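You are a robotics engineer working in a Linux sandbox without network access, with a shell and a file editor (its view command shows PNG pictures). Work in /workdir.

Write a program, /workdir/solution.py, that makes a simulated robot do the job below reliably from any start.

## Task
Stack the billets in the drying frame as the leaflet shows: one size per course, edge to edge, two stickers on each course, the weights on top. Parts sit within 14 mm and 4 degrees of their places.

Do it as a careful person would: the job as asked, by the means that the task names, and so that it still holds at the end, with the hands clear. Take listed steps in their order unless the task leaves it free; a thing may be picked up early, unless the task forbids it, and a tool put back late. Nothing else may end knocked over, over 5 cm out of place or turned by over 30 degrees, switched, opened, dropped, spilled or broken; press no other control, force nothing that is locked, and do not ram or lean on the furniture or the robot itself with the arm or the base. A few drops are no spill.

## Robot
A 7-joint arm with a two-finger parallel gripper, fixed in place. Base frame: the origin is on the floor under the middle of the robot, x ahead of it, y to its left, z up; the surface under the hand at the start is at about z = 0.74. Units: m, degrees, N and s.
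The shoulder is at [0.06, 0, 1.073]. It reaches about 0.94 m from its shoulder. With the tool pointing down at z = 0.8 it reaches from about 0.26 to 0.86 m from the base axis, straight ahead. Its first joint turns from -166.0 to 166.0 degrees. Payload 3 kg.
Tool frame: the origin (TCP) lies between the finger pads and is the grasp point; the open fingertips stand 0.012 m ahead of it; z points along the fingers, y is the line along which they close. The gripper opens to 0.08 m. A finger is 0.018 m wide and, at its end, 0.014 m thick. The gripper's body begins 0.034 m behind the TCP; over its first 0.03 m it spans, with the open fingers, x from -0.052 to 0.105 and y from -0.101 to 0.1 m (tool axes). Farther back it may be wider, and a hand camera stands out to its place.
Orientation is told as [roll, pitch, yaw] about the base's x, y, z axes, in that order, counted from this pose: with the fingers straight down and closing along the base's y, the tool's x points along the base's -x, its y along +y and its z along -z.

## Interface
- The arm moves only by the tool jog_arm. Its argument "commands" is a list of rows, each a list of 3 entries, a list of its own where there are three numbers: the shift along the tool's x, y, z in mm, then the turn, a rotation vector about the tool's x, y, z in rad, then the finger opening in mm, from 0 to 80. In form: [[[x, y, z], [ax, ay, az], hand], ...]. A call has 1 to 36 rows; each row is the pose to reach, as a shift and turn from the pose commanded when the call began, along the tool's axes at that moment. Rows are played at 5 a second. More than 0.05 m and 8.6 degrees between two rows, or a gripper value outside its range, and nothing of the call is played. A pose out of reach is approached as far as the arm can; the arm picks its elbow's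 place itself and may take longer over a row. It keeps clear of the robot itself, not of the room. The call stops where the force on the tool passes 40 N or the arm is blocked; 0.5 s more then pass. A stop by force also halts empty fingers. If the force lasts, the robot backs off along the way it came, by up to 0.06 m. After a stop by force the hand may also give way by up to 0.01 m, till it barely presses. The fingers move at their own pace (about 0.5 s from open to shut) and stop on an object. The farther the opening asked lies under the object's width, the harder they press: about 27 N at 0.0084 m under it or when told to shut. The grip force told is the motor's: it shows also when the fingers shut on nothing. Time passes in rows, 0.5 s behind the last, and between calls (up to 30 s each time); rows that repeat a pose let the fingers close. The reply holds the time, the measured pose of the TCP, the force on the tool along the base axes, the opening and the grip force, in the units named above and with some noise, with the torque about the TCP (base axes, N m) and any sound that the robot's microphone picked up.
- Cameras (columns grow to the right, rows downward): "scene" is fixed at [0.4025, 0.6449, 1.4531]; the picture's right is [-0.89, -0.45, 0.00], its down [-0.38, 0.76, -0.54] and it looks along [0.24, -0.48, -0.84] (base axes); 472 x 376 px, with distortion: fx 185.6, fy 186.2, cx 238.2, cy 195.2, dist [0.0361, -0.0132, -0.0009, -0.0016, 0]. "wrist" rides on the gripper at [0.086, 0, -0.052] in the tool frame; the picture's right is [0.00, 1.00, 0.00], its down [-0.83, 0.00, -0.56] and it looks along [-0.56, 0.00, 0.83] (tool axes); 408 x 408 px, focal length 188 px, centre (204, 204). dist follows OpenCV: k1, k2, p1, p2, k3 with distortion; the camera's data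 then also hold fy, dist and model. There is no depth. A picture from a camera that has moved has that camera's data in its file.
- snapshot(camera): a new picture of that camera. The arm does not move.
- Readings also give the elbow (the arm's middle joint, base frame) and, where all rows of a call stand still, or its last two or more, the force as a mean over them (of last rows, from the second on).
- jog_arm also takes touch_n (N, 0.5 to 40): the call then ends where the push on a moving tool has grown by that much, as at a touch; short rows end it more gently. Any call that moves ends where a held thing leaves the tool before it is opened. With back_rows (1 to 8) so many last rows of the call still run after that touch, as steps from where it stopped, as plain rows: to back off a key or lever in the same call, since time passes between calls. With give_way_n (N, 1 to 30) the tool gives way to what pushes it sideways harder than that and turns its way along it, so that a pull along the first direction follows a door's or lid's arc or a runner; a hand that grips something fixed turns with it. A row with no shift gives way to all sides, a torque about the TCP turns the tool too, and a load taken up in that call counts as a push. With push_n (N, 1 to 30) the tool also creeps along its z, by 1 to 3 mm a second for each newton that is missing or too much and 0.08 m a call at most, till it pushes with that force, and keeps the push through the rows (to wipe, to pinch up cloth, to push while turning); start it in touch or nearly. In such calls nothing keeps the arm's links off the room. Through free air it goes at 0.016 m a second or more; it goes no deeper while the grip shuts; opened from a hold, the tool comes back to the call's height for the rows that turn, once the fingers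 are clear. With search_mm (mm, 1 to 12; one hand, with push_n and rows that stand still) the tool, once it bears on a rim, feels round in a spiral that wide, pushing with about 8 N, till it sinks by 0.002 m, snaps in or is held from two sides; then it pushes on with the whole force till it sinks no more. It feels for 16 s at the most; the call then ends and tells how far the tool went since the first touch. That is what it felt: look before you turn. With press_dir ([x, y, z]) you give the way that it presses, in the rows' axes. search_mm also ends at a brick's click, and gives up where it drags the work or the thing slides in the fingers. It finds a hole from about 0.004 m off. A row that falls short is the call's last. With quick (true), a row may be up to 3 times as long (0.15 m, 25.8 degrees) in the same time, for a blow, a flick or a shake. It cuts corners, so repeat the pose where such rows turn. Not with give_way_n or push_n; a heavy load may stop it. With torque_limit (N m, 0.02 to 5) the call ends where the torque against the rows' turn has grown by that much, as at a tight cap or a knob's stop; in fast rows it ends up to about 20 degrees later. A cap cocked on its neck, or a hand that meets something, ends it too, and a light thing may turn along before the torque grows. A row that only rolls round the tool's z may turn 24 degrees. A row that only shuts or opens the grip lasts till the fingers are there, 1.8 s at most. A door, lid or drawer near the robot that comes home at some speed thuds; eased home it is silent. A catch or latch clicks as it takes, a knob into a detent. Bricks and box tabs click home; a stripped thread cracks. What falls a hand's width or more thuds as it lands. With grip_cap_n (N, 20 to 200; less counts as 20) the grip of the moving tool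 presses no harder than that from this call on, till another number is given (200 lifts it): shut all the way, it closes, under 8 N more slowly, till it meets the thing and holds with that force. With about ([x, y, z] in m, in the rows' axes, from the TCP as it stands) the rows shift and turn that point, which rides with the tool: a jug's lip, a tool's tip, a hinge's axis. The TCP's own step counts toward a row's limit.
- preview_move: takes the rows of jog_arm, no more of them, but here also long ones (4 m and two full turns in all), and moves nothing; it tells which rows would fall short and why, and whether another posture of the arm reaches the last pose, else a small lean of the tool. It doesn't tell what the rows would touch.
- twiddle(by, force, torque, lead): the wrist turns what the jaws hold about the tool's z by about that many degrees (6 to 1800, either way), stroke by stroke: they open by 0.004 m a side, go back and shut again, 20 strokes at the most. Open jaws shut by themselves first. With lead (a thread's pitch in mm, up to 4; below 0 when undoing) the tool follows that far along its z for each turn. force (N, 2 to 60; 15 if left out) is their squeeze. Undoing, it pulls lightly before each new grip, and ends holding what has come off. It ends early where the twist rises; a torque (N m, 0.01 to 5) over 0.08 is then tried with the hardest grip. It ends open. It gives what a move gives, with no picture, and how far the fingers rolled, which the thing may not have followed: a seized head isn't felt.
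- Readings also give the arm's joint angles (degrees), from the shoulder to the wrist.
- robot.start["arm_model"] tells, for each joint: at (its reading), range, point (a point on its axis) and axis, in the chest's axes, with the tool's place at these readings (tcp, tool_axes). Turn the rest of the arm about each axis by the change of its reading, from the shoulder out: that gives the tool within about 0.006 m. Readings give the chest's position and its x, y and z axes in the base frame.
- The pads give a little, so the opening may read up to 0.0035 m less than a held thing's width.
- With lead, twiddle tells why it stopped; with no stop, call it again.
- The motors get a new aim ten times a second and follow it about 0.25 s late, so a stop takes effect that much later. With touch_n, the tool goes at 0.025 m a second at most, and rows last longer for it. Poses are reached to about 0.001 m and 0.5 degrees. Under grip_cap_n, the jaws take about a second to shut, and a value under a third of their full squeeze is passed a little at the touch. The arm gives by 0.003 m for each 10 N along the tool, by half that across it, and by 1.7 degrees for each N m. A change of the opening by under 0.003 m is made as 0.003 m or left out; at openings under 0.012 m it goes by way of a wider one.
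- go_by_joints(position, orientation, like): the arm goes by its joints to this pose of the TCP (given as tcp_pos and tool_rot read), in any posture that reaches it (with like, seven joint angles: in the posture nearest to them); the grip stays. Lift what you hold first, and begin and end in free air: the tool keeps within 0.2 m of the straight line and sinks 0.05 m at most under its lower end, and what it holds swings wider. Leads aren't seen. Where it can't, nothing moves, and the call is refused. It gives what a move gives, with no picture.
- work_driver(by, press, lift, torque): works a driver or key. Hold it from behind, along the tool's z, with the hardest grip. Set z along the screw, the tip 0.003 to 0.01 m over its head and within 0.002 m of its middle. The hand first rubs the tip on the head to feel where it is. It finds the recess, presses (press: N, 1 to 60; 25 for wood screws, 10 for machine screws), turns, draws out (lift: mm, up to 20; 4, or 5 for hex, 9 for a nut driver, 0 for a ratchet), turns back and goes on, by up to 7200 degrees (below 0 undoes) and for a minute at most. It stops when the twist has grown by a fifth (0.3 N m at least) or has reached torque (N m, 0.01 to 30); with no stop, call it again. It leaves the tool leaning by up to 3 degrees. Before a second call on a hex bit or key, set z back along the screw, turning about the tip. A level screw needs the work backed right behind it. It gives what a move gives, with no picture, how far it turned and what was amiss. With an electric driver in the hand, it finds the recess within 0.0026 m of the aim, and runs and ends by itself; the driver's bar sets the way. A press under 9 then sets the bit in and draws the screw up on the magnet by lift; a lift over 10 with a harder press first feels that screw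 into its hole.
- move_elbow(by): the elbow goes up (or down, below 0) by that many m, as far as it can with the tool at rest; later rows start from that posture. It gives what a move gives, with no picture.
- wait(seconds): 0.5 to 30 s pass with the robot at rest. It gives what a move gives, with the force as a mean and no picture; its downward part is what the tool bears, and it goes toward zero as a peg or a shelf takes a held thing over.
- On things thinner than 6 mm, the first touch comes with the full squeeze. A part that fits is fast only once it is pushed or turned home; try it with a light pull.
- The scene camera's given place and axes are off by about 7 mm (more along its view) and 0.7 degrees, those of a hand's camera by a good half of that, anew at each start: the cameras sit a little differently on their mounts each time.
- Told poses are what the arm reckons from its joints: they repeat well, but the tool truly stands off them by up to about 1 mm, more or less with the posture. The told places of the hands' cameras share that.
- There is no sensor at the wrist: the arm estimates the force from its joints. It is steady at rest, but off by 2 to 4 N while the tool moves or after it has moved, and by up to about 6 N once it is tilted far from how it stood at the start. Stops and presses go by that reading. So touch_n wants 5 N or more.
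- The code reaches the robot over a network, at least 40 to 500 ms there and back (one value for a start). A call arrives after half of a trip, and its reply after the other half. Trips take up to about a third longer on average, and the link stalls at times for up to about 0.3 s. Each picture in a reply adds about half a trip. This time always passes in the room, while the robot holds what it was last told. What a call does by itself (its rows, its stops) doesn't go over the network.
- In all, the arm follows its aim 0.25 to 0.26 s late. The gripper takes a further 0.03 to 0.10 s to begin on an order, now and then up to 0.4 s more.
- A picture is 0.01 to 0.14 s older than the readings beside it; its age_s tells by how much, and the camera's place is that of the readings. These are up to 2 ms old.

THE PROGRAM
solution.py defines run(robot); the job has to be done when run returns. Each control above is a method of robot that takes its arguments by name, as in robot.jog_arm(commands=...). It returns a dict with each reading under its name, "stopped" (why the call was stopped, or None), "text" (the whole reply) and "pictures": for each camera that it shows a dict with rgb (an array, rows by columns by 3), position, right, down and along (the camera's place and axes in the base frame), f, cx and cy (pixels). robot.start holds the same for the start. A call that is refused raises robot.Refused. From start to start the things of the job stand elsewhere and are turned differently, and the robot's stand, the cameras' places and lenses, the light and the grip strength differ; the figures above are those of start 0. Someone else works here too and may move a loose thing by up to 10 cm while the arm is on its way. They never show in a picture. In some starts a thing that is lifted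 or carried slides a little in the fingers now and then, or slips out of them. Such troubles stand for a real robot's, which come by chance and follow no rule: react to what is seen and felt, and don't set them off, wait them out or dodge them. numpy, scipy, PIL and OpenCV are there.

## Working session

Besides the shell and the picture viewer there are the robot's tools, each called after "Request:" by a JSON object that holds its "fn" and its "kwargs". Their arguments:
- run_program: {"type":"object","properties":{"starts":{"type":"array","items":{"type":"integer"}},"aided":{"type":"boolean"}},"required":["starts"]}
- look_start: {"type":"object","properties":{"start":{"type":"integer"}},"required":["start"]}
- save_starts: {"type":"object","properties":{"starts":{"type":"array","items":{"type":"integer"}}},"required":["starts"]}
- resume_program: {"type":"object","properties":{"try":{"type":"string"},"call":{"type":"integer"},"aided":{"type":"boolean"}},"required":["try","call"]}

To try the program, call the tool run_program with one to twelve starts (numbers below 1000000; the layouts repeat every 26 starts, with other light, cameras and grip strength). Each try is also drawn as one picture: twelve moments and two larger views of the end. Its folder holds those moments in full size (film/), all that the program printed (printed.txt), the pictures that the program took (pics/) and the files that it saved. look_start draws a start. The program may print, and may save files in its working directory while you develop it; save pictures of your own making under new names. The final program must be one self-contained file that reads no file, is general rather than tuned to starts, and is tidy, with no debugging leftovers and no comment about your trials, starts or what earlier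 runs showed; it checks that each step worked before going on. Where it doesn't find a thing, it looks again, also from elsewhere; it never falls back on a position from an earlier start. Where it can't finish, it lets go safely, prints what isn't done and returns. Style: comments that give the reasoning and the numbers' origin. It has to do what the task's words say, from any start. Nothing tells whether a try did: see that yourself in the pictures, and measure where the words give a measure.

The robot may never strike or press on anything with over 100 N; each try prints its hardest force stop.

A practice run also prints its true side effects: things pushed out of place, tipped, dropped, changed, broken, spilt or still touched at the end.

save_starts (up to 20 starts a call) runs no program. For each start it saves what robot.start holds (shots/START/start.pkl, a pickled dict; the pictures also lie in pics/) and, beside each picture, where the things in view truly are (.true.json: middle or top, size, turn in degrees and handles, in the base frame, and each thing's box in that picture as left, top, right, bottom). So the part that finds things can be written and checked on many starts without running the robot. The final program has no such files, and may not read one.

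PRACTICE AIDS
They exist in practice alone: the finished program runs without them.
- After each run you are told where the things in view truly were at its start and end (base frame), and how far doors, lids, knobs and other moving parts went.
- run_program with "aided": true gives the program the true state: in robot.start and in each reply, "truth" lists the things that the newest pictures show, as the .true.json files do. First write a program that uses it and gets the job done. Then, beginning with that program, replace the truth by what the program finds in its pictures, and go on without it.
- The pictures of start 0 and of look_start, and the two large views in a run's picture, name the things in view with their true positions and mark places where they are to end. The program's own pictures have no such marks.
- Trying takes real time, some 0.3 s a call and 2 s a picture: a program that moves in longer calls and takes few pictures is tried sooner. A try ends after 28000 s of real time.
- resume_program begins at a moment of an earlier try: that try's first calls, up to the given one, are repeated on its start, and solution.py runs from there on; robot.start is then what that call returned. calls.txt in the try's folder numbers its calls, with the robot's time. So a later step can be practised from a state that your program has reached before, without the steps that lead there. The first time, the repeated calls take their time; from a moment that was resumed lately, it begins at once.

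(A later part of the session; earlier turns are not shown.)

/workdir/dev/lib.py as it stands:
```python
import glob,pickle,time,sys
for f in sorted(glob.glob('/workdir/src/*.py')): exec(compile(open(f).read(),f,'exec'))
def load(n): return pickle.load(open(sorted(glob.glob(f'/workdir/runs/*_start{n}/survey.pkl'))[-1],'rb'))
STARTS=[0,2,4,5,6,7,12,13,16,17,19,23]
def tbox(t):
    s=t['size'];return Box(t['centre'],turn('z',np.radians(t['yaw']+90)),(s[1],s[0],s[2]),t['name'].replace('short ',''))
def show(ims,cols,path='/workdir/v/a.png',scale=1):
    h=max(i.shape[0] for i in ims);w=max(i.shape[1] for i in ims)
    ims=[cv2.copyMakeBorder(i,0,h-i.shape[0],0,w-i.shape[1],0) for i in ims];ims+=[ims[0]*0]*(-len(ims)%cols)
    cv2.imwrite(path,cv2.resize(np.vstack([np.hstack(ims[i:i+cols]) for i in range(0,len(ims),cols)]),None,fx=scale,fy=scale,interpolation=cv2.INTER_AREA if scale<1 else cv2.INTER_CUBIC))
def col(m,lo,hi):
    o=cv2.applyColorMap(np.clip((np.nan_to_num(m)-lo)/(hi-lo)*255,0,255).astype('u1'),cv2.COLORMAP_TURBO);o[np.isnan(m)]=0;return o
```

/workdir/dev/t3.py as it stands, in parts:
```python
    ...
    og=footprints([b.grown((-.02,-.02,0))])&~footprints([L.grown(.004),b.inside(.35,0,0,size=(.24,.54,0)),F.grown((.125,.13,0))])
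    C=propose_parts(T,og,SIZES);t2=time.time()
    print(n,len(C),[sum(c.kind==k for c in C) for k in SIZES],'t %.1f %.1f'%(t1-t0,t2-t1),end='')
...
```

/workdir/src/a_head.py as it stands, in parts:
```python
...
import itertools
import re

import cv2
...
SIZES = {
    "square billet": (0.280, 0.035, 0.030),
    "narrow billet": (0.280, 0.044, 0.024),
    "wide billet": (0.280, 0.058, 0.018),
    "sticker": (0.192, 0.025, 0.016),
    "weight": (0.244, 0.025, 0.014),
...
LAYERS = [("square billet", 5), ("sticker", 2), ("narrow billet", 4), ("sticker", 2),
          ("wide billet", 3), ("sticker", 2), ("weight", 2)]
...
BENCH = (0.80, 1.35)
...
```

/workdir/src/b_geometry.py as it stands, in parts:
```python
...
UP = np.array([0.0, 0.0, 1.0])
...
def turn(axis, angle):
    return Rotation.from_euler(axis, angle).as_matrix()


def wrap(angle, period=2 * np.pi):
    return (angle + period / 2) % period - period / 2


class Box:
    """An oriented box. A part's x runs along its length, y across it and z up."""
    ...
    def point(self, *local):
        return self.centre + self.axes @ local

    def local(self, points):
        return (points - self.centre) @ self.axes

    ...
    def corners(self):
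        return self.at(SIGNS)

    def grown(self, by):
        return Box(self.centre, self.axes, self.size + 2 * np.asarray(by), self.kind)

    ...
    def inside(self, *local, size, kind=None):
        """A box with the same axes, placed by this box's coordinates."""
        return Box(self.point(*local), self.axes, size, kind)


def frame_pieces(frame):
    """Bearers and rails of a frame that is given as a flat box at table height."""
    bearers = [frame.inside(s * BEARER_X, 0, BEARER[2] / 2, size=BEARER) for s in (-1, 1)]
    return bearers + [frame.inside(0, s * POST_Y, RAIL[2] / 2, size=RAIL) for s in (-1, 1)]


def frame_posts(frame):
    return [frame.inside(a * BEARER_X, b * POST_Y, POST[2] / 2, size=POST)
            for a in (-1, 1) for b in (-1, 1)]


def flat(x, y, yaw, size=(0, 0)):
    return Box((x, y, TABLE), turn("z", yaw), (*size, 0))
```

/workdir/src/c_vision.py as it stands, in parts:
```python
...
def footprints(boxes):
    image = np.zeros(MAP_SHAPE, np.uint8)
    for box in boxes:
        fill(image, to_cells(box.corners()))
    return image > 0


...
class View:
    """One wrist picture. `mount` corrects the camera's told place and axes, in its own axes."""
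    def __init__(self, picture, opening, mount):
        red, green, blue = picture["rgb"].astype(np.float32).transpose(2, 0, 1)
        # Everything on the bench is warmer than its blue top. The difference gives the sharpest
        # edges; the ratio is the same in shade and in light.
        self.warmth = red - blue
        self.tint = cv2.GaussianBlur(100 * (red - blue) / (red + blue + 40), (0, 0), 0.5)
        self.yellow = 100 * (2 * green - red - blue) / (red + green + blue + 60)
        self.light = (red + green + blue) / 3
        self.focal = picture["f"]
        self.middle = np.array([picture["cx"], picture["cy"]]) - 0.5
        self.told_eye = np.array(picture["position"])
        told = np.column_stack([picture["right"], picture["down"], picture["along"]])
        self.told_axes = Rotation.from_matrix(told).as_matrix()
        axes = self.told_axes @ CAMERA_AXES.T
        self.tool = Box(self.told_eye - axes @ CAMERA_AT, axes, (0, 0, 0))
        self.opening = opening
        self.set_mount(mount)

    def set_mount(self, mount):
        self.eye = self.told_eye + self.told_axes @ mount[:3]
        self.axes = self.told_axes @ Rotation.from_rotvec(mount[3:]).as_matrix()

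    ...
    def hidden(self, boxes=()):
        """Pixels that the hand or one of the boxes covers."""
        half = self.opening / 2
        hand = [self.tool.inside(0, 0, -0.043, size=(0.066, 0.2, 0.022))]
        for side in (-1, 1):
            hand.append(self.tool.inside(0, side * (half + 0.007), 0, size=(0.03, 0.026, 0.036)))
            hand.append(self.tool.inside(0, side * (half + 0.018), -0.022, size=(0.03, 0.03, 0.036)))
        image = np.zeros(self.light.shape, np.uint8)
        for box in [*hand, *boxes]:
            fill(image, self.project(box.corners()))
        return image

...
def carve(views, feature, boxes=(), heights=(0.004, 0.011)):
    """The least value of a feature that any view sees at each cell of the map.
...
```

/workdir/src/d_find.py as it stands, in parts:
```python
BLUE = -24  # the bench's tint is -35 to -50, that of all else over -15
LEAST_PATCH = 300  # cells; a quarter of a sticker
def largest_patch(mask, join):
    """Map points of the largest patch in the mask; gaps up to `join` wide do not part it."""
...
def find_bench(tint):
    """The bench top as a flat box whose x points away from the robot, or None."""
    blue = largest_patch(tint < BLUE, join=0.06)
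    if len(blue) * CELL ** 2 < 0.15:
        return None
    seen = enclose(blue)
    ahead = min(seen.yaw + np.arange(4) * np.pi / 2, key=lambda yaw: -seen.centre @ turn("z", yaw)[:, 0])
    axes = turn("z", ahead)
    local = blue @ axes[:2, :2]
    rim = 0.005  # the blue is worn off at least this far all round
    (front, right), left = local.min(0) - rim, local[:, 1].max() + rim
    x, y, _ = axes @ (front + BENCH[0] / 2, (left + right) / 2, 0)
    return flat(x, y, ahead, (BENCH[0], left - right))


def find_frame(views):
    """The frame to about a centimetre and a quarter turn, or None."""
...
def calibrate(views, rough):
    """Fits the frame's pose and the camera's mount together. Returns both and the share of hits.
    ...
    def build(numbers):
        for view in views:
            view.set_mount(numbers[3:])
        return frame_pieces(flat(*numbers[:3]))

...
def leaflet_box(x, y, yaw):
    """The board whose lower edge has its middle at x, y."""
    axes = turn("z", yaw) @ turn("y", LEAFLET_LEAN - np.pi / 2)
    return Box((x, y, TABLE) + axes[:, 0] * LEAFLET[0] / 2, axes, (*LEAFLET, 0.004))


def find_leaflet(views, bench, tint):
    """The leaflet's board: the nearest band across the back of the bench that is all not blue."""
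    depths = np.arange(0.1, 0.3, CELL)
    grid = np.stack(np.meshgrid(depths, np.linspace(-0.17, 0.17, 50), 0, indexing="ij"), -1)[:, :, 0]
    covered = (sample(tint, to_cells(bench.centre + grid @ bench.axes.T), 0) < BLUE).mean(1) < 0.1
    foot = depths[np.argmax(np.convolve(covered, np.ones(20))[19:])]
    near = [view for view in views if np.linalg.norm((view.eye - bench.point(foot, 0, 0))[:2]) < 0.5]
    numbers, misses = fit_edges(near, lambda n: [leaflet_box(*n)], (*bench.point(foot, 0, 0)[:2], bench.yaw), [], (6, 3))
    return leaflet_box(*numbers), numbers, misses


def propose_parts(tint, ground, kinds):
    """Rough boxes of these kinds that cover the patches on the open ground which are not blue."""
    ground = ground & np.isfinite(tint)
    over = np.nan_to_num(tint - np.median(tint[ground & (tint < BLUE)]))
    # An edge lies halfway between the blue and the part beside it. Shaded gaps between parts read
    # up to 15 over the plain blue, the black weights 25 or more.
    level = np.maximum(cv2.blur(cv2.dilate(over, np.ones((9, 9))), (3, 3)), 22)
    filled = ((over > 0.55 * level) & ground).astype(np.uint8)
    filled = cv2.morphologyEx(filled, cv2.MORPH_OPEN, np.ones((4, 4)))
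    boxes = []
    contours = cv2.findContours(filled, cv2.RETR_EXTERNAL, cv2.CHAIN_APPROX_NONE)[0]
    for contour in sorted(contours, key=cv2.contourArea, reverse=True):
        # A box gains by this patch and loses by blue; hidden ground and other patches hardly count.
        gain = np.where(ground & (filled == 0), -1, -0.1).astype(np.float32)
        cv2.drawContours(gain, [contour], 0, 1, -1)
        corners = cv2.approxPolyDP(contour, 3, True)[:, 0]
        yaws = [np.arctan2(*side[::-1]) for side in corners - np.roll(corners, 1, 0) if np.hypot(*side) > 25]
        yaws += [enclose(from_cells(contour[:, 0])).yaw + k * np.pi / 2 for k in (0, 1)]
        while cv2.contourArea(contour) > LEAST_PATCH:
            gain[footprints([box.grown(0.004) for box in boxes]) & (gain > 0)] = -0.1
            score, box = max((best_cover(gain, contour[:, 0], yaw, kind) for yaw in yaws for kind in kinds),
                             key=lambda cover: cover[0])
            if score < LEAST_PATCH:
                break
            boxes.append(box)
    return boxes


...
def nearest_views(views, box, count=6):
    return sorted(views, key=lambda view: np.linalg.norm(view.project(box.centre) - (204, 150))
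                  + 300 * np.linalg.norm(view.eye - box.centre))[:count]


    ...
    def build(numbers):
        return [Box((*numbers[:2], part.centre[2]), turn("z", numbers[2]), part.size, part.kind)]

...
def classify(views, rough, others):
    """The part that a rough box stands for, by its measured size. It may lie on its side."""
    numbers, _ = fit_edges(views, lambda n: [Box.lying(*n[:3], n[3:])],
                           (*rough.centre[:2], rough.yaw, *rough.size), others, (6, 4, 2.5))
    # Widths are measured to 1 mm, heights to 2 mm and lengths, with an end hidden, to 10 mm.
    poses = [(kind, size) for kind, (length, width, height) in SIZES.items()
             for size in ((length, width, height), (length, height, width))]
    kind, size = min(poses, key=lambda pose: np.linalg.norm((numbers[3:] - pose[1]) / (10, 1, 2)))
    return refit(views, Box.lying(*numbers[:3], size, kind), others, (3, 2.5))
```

View /workdir/v/a.png

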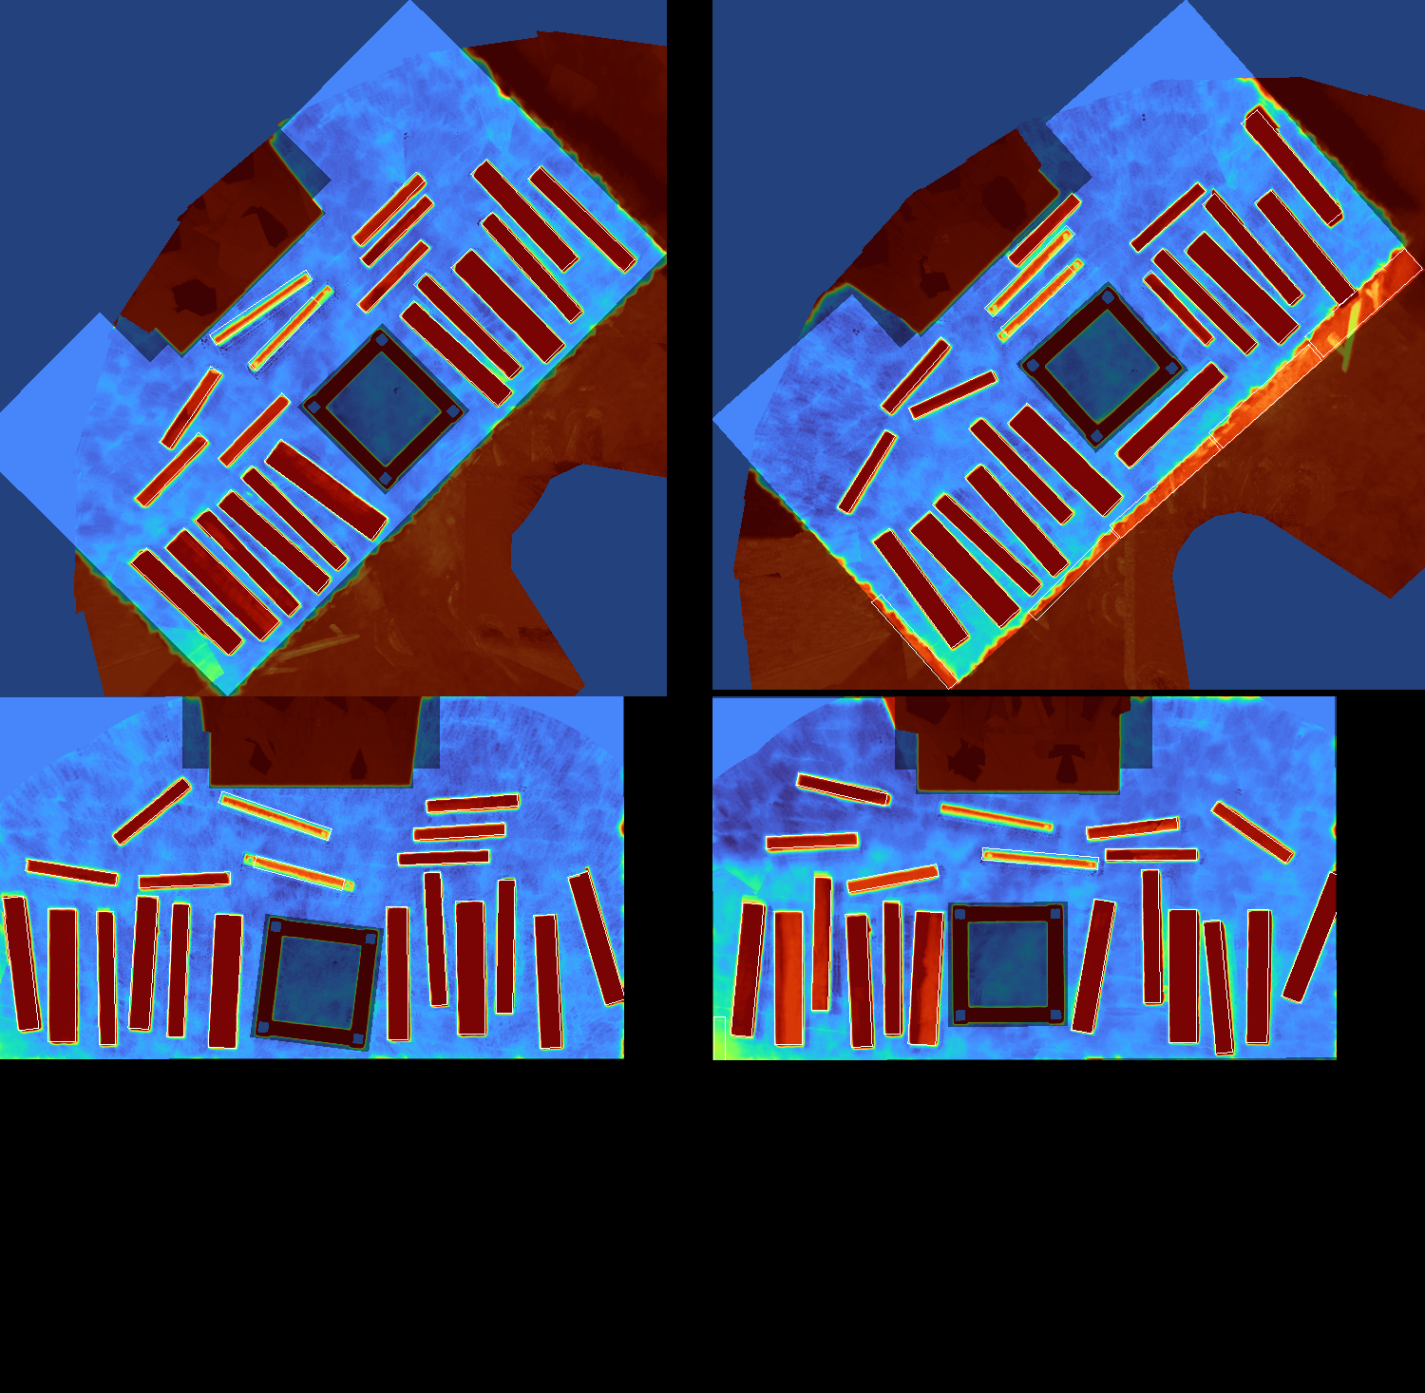

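```bash
cd /workdir && python - <<'E'
s=open('src/d_find.py').read()
s=s.replace("largest_patch(tint < BLUE, join=0.06)","largest_patch(tint < BLUE, join=0)")
s=s.replace('''def propose_parts(tint, ground, kinds):
    """Rough boxes of these kinds that cover the patches on the open ground which are not blue."""''','''def propose_parts(tint, light, ground):
    """Rough boxes that cover the patches on the open ground which are not blue."""''')
s=s.replace("""        gain = np.where(ground & (filled == 0), -1, -0.1).astype(np.float32)
        cv2.drawContours(gain, [contour], 0, 1, -1)
""","""        gain = np.where(ground, np.clip(3 * (over / level - 0.5), -1, -0.1), -0.1).astype(np.float32)
        cv2.drawContours(gain, [contour], 0, 1, -1)
        around = cv2.dilate(gain, np.ones((41, 41))) > 0
        shine = np.median(light[gain > 0]) / np.median(light[around & ground & (filled == 0)])
        kinds = [kind for kind in SIZES if (kind == "weight") == (shine < 0.9)]
        SH.append(round(float(shine),2))
""")
s=s.replace("""    for contour in sorted(contours, key=cv2.contourArea, reverse=True):
""","""    for contour in [contour for contour in contours if cv2.contourArea(contour) > LEAST_PATCH]:
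""").replace("        while cv2.contourArea(contour) > LEAST_PATCH:\n","        while True:\n")
s=s.replace("""    poses = [(kind, size) for kind, (length, width, height) in SIZES.items()
""","""    poses = [(kind, size) for kind, (length, width, height) in SIZES.items()
             if (kind == "weight") == (rough.kind == "weight")
""")
open('src/d_find.py','w').write(s)
s=open('dev/t3.py').read()
s=s.replace("C=propose_parts(T,og,SIZES)","SH=[];C=propose_parts(T,carve(V,'light',P),og);SH=sorted(SH);print(SH[:5],end=' ')")
open('dev/t3.py','w').write(s)
E
python dev/t3.py
```

```text
[0.14, 0.14, 0.66, 0.89, 1.18] 0 21 [2, 5, 3, 6, 5] t 4.6 1.8    [4, 3, 3, 6, 2] [0.16 0.33 0.49] [19.2  5.4  8.   0.6] 4.3
[0.14, 0.21, 0.53, 0.63, 0.77] 2 22 [2, 2, 6, 6, 6] t 3.9 1.7    [3, 3, 3, 6, 3] [0.   0.4  0.43] [18.7  9.8  8.   0.5] 4.3
[0.33, 0.35, 0.63, 0.78, 1.01] 4 21 [3, 4, 3, 6, 5] t 5.2 1.8    [4, 3, 3, 6, 2] [0.15 0.3  0.34] [20.1  5.2  8.   0.7] 4.7
[0.16, 0.25, 0.82, 1.11, 1.19] 5 20 [3, 4, 4, 6, 3] t 3.9 1.7    [4, 4, 3, 6, 2] [0.26 0.92 0.97] [19.4  6.4  8.   0.4] 4.1
[0.26, 0.33, 0.6, 1.14, 1.15] 6 20 [3, 5, 3, 6, 3] t 4.9 1.8    [4, 4, 3, 6, 2] [0.27 0.98 0.98] [19.6  3.2  8.   0.5] 3.8
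[0.24, 0.28, 0.57, 0.89, 0.94] 7 20 [2, 5, 3, 6, 4] t 5.4 1.8    [3, 4, 3, 6, 2] [0.38 0.38 0.96] [19.5  5.8  8.   0.6] 4.2
[0.2, 0.3, 0.61, 1.12, 1.25] 12 20 [3, 4, 4, 6, 3] t 4.7 1.8    [4, 4, 3, 6, 2] [0.47 0.92 0.94] [19.8  5.3  8.   0.7] 4.1
[0.18, 0.21, 0.68, 0.91, 0.95] 13 20 [3, 3, 5, 6, 3] t 5.4 1.9    [4, 4, 3, 6, 2] [0.19 0.91 0.96] [20.3  2.9  8.   2. ] 4.3
[0.18, 0.27, 0.75, 0.77, 0.81] 16 23 [0, 5, 5, 6, 7] t 5.4 2.0    [2, 4, 3, 6, 4] [0.   0.06 0.24] [24.3 68.6  8.   1.8] 5.1
[0.18, 0.22, 0.8, 1.12, 1.39] 17 20 [3, 5, 4, 5, 3] t 5.7 1.9    [4, 4, 3, 5, 2] [0.31 0.48 0.84] [19.1  4.8  8.   0.7] 4.5
[0.43, 0.45, 0.54, 0.61, 0.96] 19 23 [3, 4, 4, 7, 5] t 5.3 1.9    [4, 3, 3, 6, 3] [0.   0.   0.35] [34.3 10.3  8.   0.6] 4.5
[0.15, 0.2, 0.97, 1.03, 1.05] 23 22 [4, 5, 5, 6, 2] t 5.1 2.1    [5, 4, 3, 6, 2] [0.   0.   0.96] [0.7 1.3 0.  0.7] 4.3
```

```bash
cd /workdir && sed -i 's/self.light = (red + green + blue) \/ 3/self.shade = -(red + green + blue) \/ 3/; s/self.light.shape/self.tint.shape/' src/c_vision.py && sed -i "s/carve(V,'light',P)/-carve(V,'shade',P)/" dev/t3.py && python dev/t3.py
```

```text
[0.28, 0.41, 0.98, 1.08, 1.15] 0 20 [3, 6, 3, 6, 2] t 4.8 1.8    [5, 4, 3, 6, 2] [0.88 0.91 0.91] [2.2 2.2 0.  0.6] 4.7
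[0.29, 0.3, 1.0, 1.05, 1.05] 2 21 [4, 3, 6, 6, 2] t 5.6 1.9    [5, 4, 3, 6, 2] [0.   0.93 0.95] [1.  1.2 0.  0.6] 3.5
[0.31, 0.32, 1.01, 1.05, 1.08] 4 20 [4, 5, 3, 6, 2] t 3.5 1.9    [5, 4, 3, 6, 2] [0.95 0.95 0.97] [1.9 1.7 0.  0.7] 4.0
[0.27, 0.47, 1.07, 1.1, 1.18] 5 20 [4, 4, 4, 6, 2] t 5.1 1.7    [5, 4, 3, 6, 2] [0.95 0.95 0.97] [2.6 2.2 0.  0.4] 3.7
[0.26, 0.31, 1.04, 1.08, 1.1] 6 20 [4, 5, 3, 6, 2] t 4.0 1.3    [5, 4, 3, 6, 2] [0.95 0.98 0.98] [2.5 1.5 0.  0.5] 2.9
[0.31, 0.43, 1.07, 1.12, 1.12] 7 20 [4, 5, 3, 6, 2] t 3.6 1.4    [5, 4, 3, 6, 2] [0.96 0.97 0.97] [1.3 1.1 0.  0.5] 2.9
[0.26, 0.38, 0.9, 1.02, 1.1] 12 20 [3, 4, 4, 6, 3] t 2.9 1.6    [4, 4, 3, 6, 2] [0.3  0.89 0.91] [20.8  5.4  8.   0.7] 3.7
[0.3, 0.41, 1.05, 1.06, 1.09] 13 20 [4, 3, 5, 6, 2] t 4.9 1.3    [5, 4, 3, 6, 2] [0.96 0.98 0.98] [1.9 2.5 0.  0.6] 3.2
[0.4, 0.61, 1.01, 1.04, 1.06] 16 21 [2, 6, 5, 6, 2] t 4.0 1.9    [5, 4, 3, 6, 2] [0.   0.9  0.96] [1.5 1.  0.  0.8] 4.3
[0.31, 0.46, 0.96, 1.05, 1.07] 17 20 [4, 5, 4, 5, 2] t 5.4 1.8    [5, 4, 3, 5, 2] [0.48 0.84 0.94] [1.2 1.4 0.  0.6] 4.2
[0.31, 0.4, 1.07, 1.07, 1.11] 19 22 [4, 5, 4, 7, 2] t 5.1 1.9    [5, 4, 3, 6, 2] [0.   0.   0.94] [1.2 1.  0.  0.6] 4.3
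[0.34, 0.44, 1.01, 1.02, 1.05] 23 22 [4, 5, 5, 6, 2] t 4.2 2.0    [5, 4, 3, 6, 2] [0.   0.   0.96] [0.7 1.3 0.  0.7] 4.2
```

```bash
cd /workdir
python - <<'E'
s=open('/workdir/src/d_find.py').read()
s=s.replace("def propose_parts(tint, light, ground):","def propose_parts(tint, light, ground, wanted):").replace("Rough boxes that cover","Rough boxes of the wanted kinds that cover")
s=s.replace("""        shine = np.median(light[gain > 0]) / np.median(light[around & ground & (filled == 0)])
        kinds = [kind for kind in SIZES if (kind == "weight") == (shine < 0.9)]
        SH.append(round(float(shine),2))
""","""        # Weights are darker than the bench round them, wood is lighter.
        dark = np.median(light[gain > 0]) < 0.9 * np.percentile(light[around & ground], 20)
        kinds = [kind for kind in wanted if (kind == "weight") == dark]
""").replace("        while True:\n","        while kinds:\n")
s=s.replace("""        dark = np.median(light[gain > 0]) < 0.9 * np.percentile(light[around & ground], 20)""","""        dark = np.median(light[gain > 0]) < 0.9 * np.percentile(light[around & ground & (filled == 0)], 25)""")
s=s.replace("    return leaflet_box(*numbers), numbers, misses","    return leaflet_box(*numbers) if np.mean(misses < 1.5) > 0.5 else None")
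s+='''

def find_parts(views, ground, fixed, wanted):
    """The parts that lie flat on the open ground; `wanted` counts how many of each kind there are."""
    tint, light = carve(views, "tint", fixed), -carve(views, "shade", fixed)
    parts = []
    # A later round looks at what is left over, for the kinds that are still missing.
    for _ in range(3):
        missing = wanted - Counter(part.kind for part in parts)
        if not missing:
            break
        rough = propose_parts(tint, light, ground & ~footprints([part.grown(0.005) for part in parts]), missing)
        for box in rough:
            others = fixed + parts + [other for other in rough if other is not box]
            part, hits = classify(nearest_views(views, box), box, others)
            if hits > 0.7 and gap([part], parts) > -0.004:
                parts.append(part)
    return parts
'''
open('/workdir/src/d_find.py','w').write(s)
s=open('/workdir/src/a_head.py').read()
s=s.replace("import re\n","from collections import Counter\n")
open('/workdir/src/a_head.py','w').write(s)
s=open('/workdir/src/b_geometry.py').read()
s=s.replace('''def frame_pieces''','''def gap(these, those, sweep=(0, 0, 0)):
    """The least gap between two sets of boxes while the first moves by `sweep`; below 0 they meet.

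    Two boxes are apart if they are apart along the cross product of some two of their edges.
    """
    if not these or not those:
        return np.inf
    half_sweep = np.asarray(sweep, float) / 2
    centres, edges = [[np.array([read(box) for box in boxes]) for boxes in (these, those)]
                      for read in (lambda box: box.centre, lambda box: (box.axes * (box.size / 2 + 1e-5)).T)]
    apart = centres[0][:, None] + half_sweep - centres[1]
    radii = [np.linalg.norm(e, axis=(1, 2)) for e in edges]
    far = np.linalg.norm(apart, axis=2) - radii[0][:, None] - radii[1] - np.linalg.norm(half_sweep)
    a, b = np.nonzero(far < 0.05)
    if not len(a):
        return far.min()
    spans = np.concatenate([edges[0][a], edges[1][b], np.tile(half_sweep, (len(a), 1, 1))], axis=1)
    i, j = np.triu_indices(7 if half_sweep.any() else 6, 1)
    normals = np.cross(spans[:, i], spans[:, j])
    lengths = np.linalg.norm(normals, axis=2, keepdims=True)
    normals /= np.maximum(lengths, 1e-14)
    gaps = abs(normals @ apart[a, b][..., None])[..., 0] - abs(normals @ spans.transpose(0, 2, 1)).sum(2)
    return min(np.where(lengths[..., 0] > 1e-14, gaps, -np.inf).max(1).min(), 0.05)


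def frame_pieces''')
open('/workdir/src/b_geometry.py','w').write(s)
E
cat > src/e_arm.py <<'E'


# ---------------------------------------------------------------------------------- the arm

SHOULDER = np.array([0.06, 0.0, 1.073])
FINGERS_DOWN = np.diag([-1.0, 1.0, -1.0])
OPEN = 0.08
TIP = 0.0127  # the fingertips stand this far ahead of the TCP
FINGER = 0.0145  # a finger's thickness over its first 17 mm
CRUISE = 0.99  # at this TCP height a held billet passes 40 mm over the posts


class Trouble(Exception):
    """A step did not go as planned, so the bench has to be looked at anew."""


class Pose(Box):
    """A pose of the TCP. The camera looks along the heading; a positive pitch lifts it."""

    def __init__(self, centre, heading, pitch=0.0, roll=0.0):
        axes = Rotation.from_euler("xyz", (roll, pitch, heading)).as_matrix() @ FINGERS_DOWN
        super().__init__(centre, axes, (0, 0, 0))
        self.heading, self.pitch, self.roll = heading, pitch, roll

    def shifted(self, by):
        return Pose(self.centre + by, self.heading, self.pitch, self.roll)

    def at_height(self, z):
        return self.shifted(UP * (z - self.centre[2]))

    def polar(self):
        """Radius and bearing about the first joint, height, twist of the wrist, pitch and roll."""
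        x, y, _ = self.centre - SHOULDER
        bearing = np.arctan2(y, x)
        twist = wrap(self.heading - bearing - np.pi / 4) + np.pi / 4  # 45 degrees is the last joint's middle
        return np.array([np.hypot(x, y), bearing, self.centre[2], twist, self.pitch, self.roll])

    @classmethod
    def from_polar(cls, radius, bearing, z, twist, pitch, roll):
        centre = (SHOULDER[0] + radius * np.cos(bearing), radius * np.sin(bearing), z)
        return cls(centre, bearing + twist, pitch, roll)

    def wrist(self):
        """Where the fifth and sixth joints meet: 0.207 up the tool and 0.088 towards the shoulder."""
        x, y, _ = self.local(SHOULDER)
        return self.point(*(0.088 / np.hypot(x, y) * np.array([x, y])), -0.207)

    def reachable(self):
        # Stretched, the wrist is 0.719 from the shoulder, and the last joint turns 164 degrees each way.
        radius, _, _, twist, _, _ = self.polar()
        return (np.linalg.norm(self.wrist() - SHOULDER) < 0.713 and radius > 0.22
                and abs(twist - np.pi / 4) < np.radians(152))

    def fingers(self, opening):
        # Thickness and span along the tool's z of the tip, the bend and the root.
        shape = [(FINGER, -0.005, TIP), (0.019, -0.012, -0.005), (0.027, -0.034, -0.012)]
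        return [self.inside(0, side * (opening + thick) / 2, (z0 + z1) / 2, size=(0.019, thick, z1 - z0))
                for side in (-1, 1) for thick, z0, z1 in shape]

    def body(self):
        """The gripper behind its fingers, the camera with its bracket, and the arm's last links."""
        # Span along x, half width along y and span along z.
        shape = [(-0.021, 0.021, 0.101, -0.105, -0.034), (-0.032, 0.032, 0.07, -0.105, -0.034),
                 (-0.052, 0, 0.018, -0.09, -0.043), (0, 0.105, 0.015, -0.1, -0.04),
                 (-0.046, 0.046, 0.046, -0.29, -0.105)]
        boxes = [self.inside((x0 + x1) / 2, 0, (z0 + z1) / 2, size=(x1 - x0, 2 * half, z1 - z0))
                 for x0, x1, half, z0, z1 in shape]
        return boxes + [Box(self.wrist(), turn("z", self.polar()[1]), (0.1, 0.2, 0.1))]


class Arm:
    """Moves the tool through poses of the base frame, each time from where it is measured to be."""

    def __init__(self, robot):
        self.robot = robot
        self.opening = OPEN
        self.read(robot.start)

    def read(self, reply):
        roll, pitch, heading = np.radians(reply["tool_rot"])
        self.pose = Pose(reply["tcp_pos"], heading, pitch, roll)
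        self.finger_gap = reply["finger_gap"]
        self.reply = reply

    def jog(self, poses, **options):
        """One call. Returns why it was stopped, if it was."""
        rows = [[(1000 * self.pose.local(pose.centre)).tolist(),
                 Rotation.from_matrix(self.pose.axes.T @ pose.axes).as_rotvec().tolist(),
                 1000 * self.opening] for pose in poses]
        self.read(self.robot.jog_arm(commands=rows, **options))
        return self.reply["stopped"]

    def follow(self, path):
        """Runs through closely spaced poses in free air and checks that the arm got there."""
        path = path + path[-1:]  # a row at rest lets the arm settle
        while path:
            # A row's turn is a rotation vector from the call's first pose: keep it under a half turn.
            turns = [Rotation.from_matrix(self.pose.axes.T @ pose.axes).magnitude() for pose in path[:36]]
            count = next((i for i, angle in enumerate(turns) if angle > 2.9), len(turns))
            stopped = self.jog(path[:count])
            if stopped or np.linalg.norm(self.pose.centre - path[count - 1].centre) > 0.012:
                raise Trouble(stopped or "the arm fell short")
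            path = path[count:]

    def line(self, goal):
        self.follow(spaced([self.pose, goal], straight=True))

    def set_opening(self, opening):
        self.opening = float(np.clip(opening, 0, OPEN))
        self.jog([self.pose] * 2)


def spaced(corners, straight=False, step=0.04):
    """Poses from corner to corner, a row apart, with a gentle start and end.

    The way runs round the first joint, or straight. Rows may be 0.05 and 8.6 degrees apart.
    """
    if straight:
        first = corners[0]
        keys = np.array([[*pose.centre, first.heading + wrap(pose.heading - first.heading), pose.pitch, pose.roll]
                         for pose in corners])
    else:
        keys = np.array([pose.polar() for pose in corners])
    fine = np.vstack([np.linspace(a, b, 40, endpoint=False) for a, b in zip(keys, keys[1:])] + [keys[-1:]])

    def pose_of(key):
        return Pose(key[:3], *key[3:]) if straight else Pose.from_polar(*key)

    poses = [pose_of(key) for key in fine]
    turns = Rotation.from_matrix([a.axes.T @ b.axes for a, b in zip(poses, poses[1:])]).magnitude()
    shifts = np.linalg.norm(np.diff([pose.centre for pose in poses], axis=0), axis=1)
    rows = np.r_[0, np.cumsum(np.maximum(shifts / step, turns / np.radians(7.5)))]
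    pace = np.ones(int(rows[-1]) + 3)
    pace[[0, -1]], pace[[1, -2]] = 0.3, 0.7
    marks = np.cumsum(pace) / pace.sum() * rows[-1]
    return [pose_of(key) for key in np.column_stack([np.interp(marks, rows, column) for column in fine.T])]
E
cat > src/f_bench.py <<'E'


# -------------------------------------------------------------------------- looking round


class Workplace:
    """What is known of the bench, and the moves that look at it."""

    def __init__(self, robot):
        self.robot = robot
        self.arm = Arm(robot)
        self.mount = np.zeros(6)
        self.bench = self.leaflet = self.frame = None
        self.loose = []

    def room(self):
        """The robot's own column, the leaflet, and walls at the back and at both ends of the bench."""
        boxes = [Box(SHOULDER - 0.2 * UP, np.eye(3), (0.2, 0.24, 0.7))]
        if self.bench:
            # The walls stand 0.06 behind the bench and 0.08 from its ends.
            boxes.append(self.bench.inside(BENCH[0] / 2 + 0.06 + 0.05, 0, 0.4, size=(0.1, 2, 1)))
            boxes += [self.bench.inside(0, side * (self.bench.size[1] / 2 + 0.075 + 0.05), 0.4, size=(2, 0.1, 1))
                      for side in (-1, 1)]
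        return boxes + ([self.leaflet] if self.leaflet else [])

    def travel(self, goal):
        """Goes up, over and down to the goal; the way bends towards the robot where the room is tight."""
        start = self.arm.pose
        height = max(CRUISE, min(start.centre[2], goal.centre[2]))
        ends = [pose.at_height(max(height, pose.centre[2])) for pose in (start, goal)]
        over = ends
        if min(gap(pose.body(), self.room()) for pose in spaced(ends)) < 0.02 or \
                not all(pose.reachable() for pose in spaced(ends)[2:-2]):
            over = [ends[0], *[Pose.from_polar(0.42, *pose.polar()[1:]) for pose in ends], ends[1]]
        self.arm.follow(spaced([start, *over, goal]))

    def look(self):
        return View(self.robot.snapshot(camera="wrist")["pictures"]["wrist"], self.arm.finger_gap, self.mount)

    def look_from(self, poses):
        """Pictures from those of the poses that the arm can safely take."""
        views = []
        for pose in poses:
            if pose.reachable() and gap(pose.body() + pose.fingers(OPEN), self.room()) > 0.03:
                self.travel(pose)
                views.append(self.look())
        return views

    def sweep(self):
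        """Pictures along an arc close round the robot, to both sides till the bench ends."""
        views = []
        for side, first in ((1, 0), (-1, 1)):
            for count in range(first, 7):
                views += self.look_from([Pose.from_polar(0.42, side * count * np.radians(22), 1.01, 0, 0.35, 0)])
                if np.mean(views[-1].tint[:200] < BLUE) < 0.12:
                    break
        return views

    def look_round_frame(self, frame):
        bearing = Pose(frame.centre, 0).polar()[1]
        return self.look_from([Pose((*frame.centre[:2], 1.0), bearing + np.radians(twist))
                               for twist in (-90, 0, 90, 175)])

    def ring(self, radius, pitch, step, phase=0.0):
        """Poses on an arc about the robot, as far as it lies over the bench, starting at the nearer end."""
        poses = [Pose.from_polar(radius, bearing, 1.015, 0, pitch, 0)
                 for bearing in np.arange(-2.4, 2.4, step) + phase * step]
        poses = [pose for pose in poses if np.all(abs(self.bench.local(pose.centre)[:2]) < self.bench.size[:2] / 2 + 0.04)]
        here = self.arm.pose.polar()[1]
        return poses if abs(poses[0].polar()[1] - here) < abs(poses[-1].polar()[1] - here) else poses[::-1]

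    def ground(self):
        """The map's cells where a loose part can be told from the bench: not its worn rim, not the fixtures."""
        behind_leaflet = flat(*self.leaflet.point(0.03, 0, 0)[:2], self.leaflet.yaw, (0.18, 0.5))
        return footprints([self.bench.grown((-0.02, -0.02, 0))]) & \
            ~footprints([behind_leaflet, *[piece.grown(0.005) for piece in frame_pieces(self.frame)]])

    def first_survey(self):
        views = self.sweep()
        self.bench = find_bench(carve(views, "tint"))
        rough = find_frame(views)
        close = self.look_round_frame(rough)
        near = [view for view in views if np.linalg.norm((view.eye - rough.centre)[:2]) < 0.33]
        self.frame, self.mount, hits = calibrate(close + near, rough)
        views += close + self.look_from(self.ring(0.63, 0.2, 0.25))
        for view in views:
            view.set_mount(self.mount)
        tint = carve(views, "tint")
        self.bench = find_bench(tint)
        self.leaflet = find_leaflet(views, self.bench, tint)
        fixed = [post.grown(0.003) for post in frame_posts(self.frame)] + frame_pieces(self.frame) + [self.leaflet]
        wanted = sum((Counter({kind: count}) for kind, count in LAYERS), Counter())
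        self.loose = find_parts(views, self.ground(), fixed, wanted)
        print("frame hits %.2f" % hits, len(views), "views; missing", dict(wanted - Counter(p.kind for p in self.loose)), len(self.loose))
E
cat > dev/build.py <<'E'
import sys,glob
s=''.join(open(f).read() for f in sorted(glob.glob('/workdir/src/*.py')))
for extra in sys.argv[1:]: s+='\n\n'+open(extra).read()
open('/workdir/solution.py','w').write(s)
E
cat > dev/x_survey.py <<'E'
import pickle
def run(robot):
    w=Workplace(robot);log=[]
    def look():
        r=robot.snapshot(camera="wrist");log.append(dict(pic=r['pictures']['wrist'],truth=robot.start.get('truth')))
        return View(r["pictures"]["wrist"], w.arm.finger_gap, w.mount)
    w.look=look
    try: w.first_survey()
    finally:
        pickle.dump(log,open('survey.pkl','wb'))
        d=lambda b:b and (b.centre,b.axes,b.size,b.kind)
        pickle.dump(dict(bench=d(w.bench),leaflet=d(w.leaflet),frame=d(w.frame),mount=w.mount,loose=[d(p) for p in w.loose]),open('world.pkl','wb'))
    print('clock',w.arm.reply['clock'])
E
python dev/build.py dev/x_survey.py && python -c "import solution"
```

```text
(no output)
```

Request:
{"fn": "run_program", "kwargs": {"starts": [1,3], "aided": true}}

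```text
start 1: the program ran to its end; ended at 74 s after 46 calls; force stops 0; side effects: none; picture: runs/010_start1/film.png
truly, at the start (base frame, m): drying frame middle [0.488, 0.046, 0.83], turned -88.0 degrees; short square billet middle [0.415, 0.322, 0.755], turned -89.0 degrees; short square billet middle [0.438, 0.468, 0.755], turned -94.0 degrees; short square billet middle [0.443, -0.198, 0.755], turned -90.0 degrees; short square billet middle [0.44, -0.358, 0.755], turned -88.0 degrees; short square billet middle [0.541, -0.551, 0.755], turned -100.0 degrees; short sticker middle [0.692, 0.521, 0.748], turned -41.0 degrees; short sticker middle [0.62, -0.2, 0.748], turned -4.0 degrees; short narrow billet middle [0.428, 0.396, 0.752], turned -92.0 degrees; short narrow billet middle [0.513, 0.65, 0.752], turned 94.0 degrees; short narrow billet middle [0.443, -0.139, 0.752], turned -89.0 degrees; short narrow billet middle [0.414, -0.421, 0.752], turned -89.0 degrees; short sticker middle [0.659, 0.302, 0.748], turned -177.0 degrees; short sticker middle [0.707, -0.122, 0.748], turned 6.0 degrees; short wide billet middle [0.414, 0.238, 0.749], turned -87.0 degrees; short wide billet middle [0.426, 0.554, 0.749], turned -89.0 degrees
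truly, at the end (base frame, m): drying frame middle [0.488, 0.046, 0.83], turned -88.0 degrees; short square billet middle [0.415, 0.322, 0.755], turned -89.0 degrees; short square billet middle [0.438, 0.468, 0.755], turned -94.0 degrees; short square billet middle [0.443, -0.198, 0.755], turned -90.0 degrees; short square billet middle [0.44, -0.358, 0.755], turned -88.0 degrees; short square billet middle [0.541, -0.551, 0.755], turned -100.0 degrees; short sticker middle [0.692, 0.521, 0.748], turned -41.0 degrees; short sticker middle [0.62, -0.2, 0.748], turned -4.0 degrees; short narrow billet middle [0.428, 0.396, 0.752], turned -92.0 degrees; short narrow billet middle [0.513, 0.65, 0.752], turned 94.0 degrees; short narrow billet middle [0.443, -0.139, 0.752], turned -89.0 degrees; short narrow billet middle [0.414, -0.421, 0.752], turned -89.0 degrees; short sticker middle [0.659, 0.302, 0.748], turned -177.0 degrees; short sticker middle [0.707, -0.122, 0.748], turned 6.0 degrees; short wide billet middle [0.414, 0.238, 0.749], turned -87.0 degrees; short wide billet middle [0.426, 0.554, 0.749], turned -89.0 degrees
frame hits 0.92 23 views; missing {} 20
clock 73.9

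start 3: the program ran to its end; ended at 74 s after 47 calls; force stops 0; side effects: none; picture: runs/010_start3/film.png
truly, at the start (base frame, m): drying frame middle [0.479, 0.009, 0.83], turned 175.0 degrees; short square billet middle [0.4, 0.288, 0.755], turned -88.0 degrees; short square billet middle [0.427, 0.436, 0.755], turned -91.0 degrees; short square billet middle [0.46, -0.238, 0.755], turned -96.0 degrees; short square billet middle [0.424, -0.401, 0.755], turned -87.0 degrees; short square billet middle [0.452, -0.573, 0.755], turned 99.0 degrees; short sticker middle [0.632, 0.315, 0.748], turned -6.0 degrees; short sticker middle [0.64, -0.259, 0.748], turned 3.0 degrees; short narrow billet middle [0.414, 0.362, 0.752], turned -87.0 degrees; short narrow billet middle [0.461, 0.612, 0.752], turned 79.0 degrees; short narrow billet middle [0.443, -0.162, 0.752], turned -92.0 degrees; short narrow billet middle [0.447, -0.477, 0.752], turned -85.0 degrees; short sticker middle [0.688, 0.331, 0.748], turned -1.0 degrees; short sticker middle [0.84, -0.306, 0.748], turned -93.0 degrees; short wide billet middle [0.431, 0.191, 0.749], turned -95.0 degrees; short wide billet middle [0.44, 0.513, 0.749], turned -90.0 degrees
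truly, at the end (base frame, m): drying frame middle [0.479, 0.009, 0.83], turned 175.0 degrees; short square billet middle [0.4, 0.288, 0.755], turned -88.0 degrees; short square billet middle [0.427, 0.436, 0.755], turned -91.0 degrees; short square billet middle [0.46, -0.238, 0.755], turned -96.0 degrees; short square billet middle [0.424, -0.401, 0.755], turned -87.0 degrees; short square billet middle [0.452, -0.573, 0.755], turned 99.0 degrees; short sticker middle [0.632, 0.315, 0.748], turned -6.0 degrees; short sticker middle [0.64, -0.259, 0.748], turned 3.0 degrees; short narrow billet middle [0.414, 0.362, 0.752], turned -87.0 degrees; short narrow billet middle [0.461, 0.612, 0.752], turned 79.0 degrees; short narrow billet middle [0.443, -0.162, 0.752], turned -92.0 degrees; short narrow billet middle [0.447, -0.477, 0.752], turned -85.0 degrees; short sticker middle [0.688, 0.331, 0.748], turned -1.0 degrees; short sticker middle [0.84, -0.306, 0.748], turned -93.0 degrees; short wide billet middle [0.431, 0.191, 0.749], turned -95.0 degrees; short wide billet middle [0.44, 0.513, 0.749], turned -90.0 degrees
frame hits 0.92 23 views; missing {} 20
clock 73.7
```

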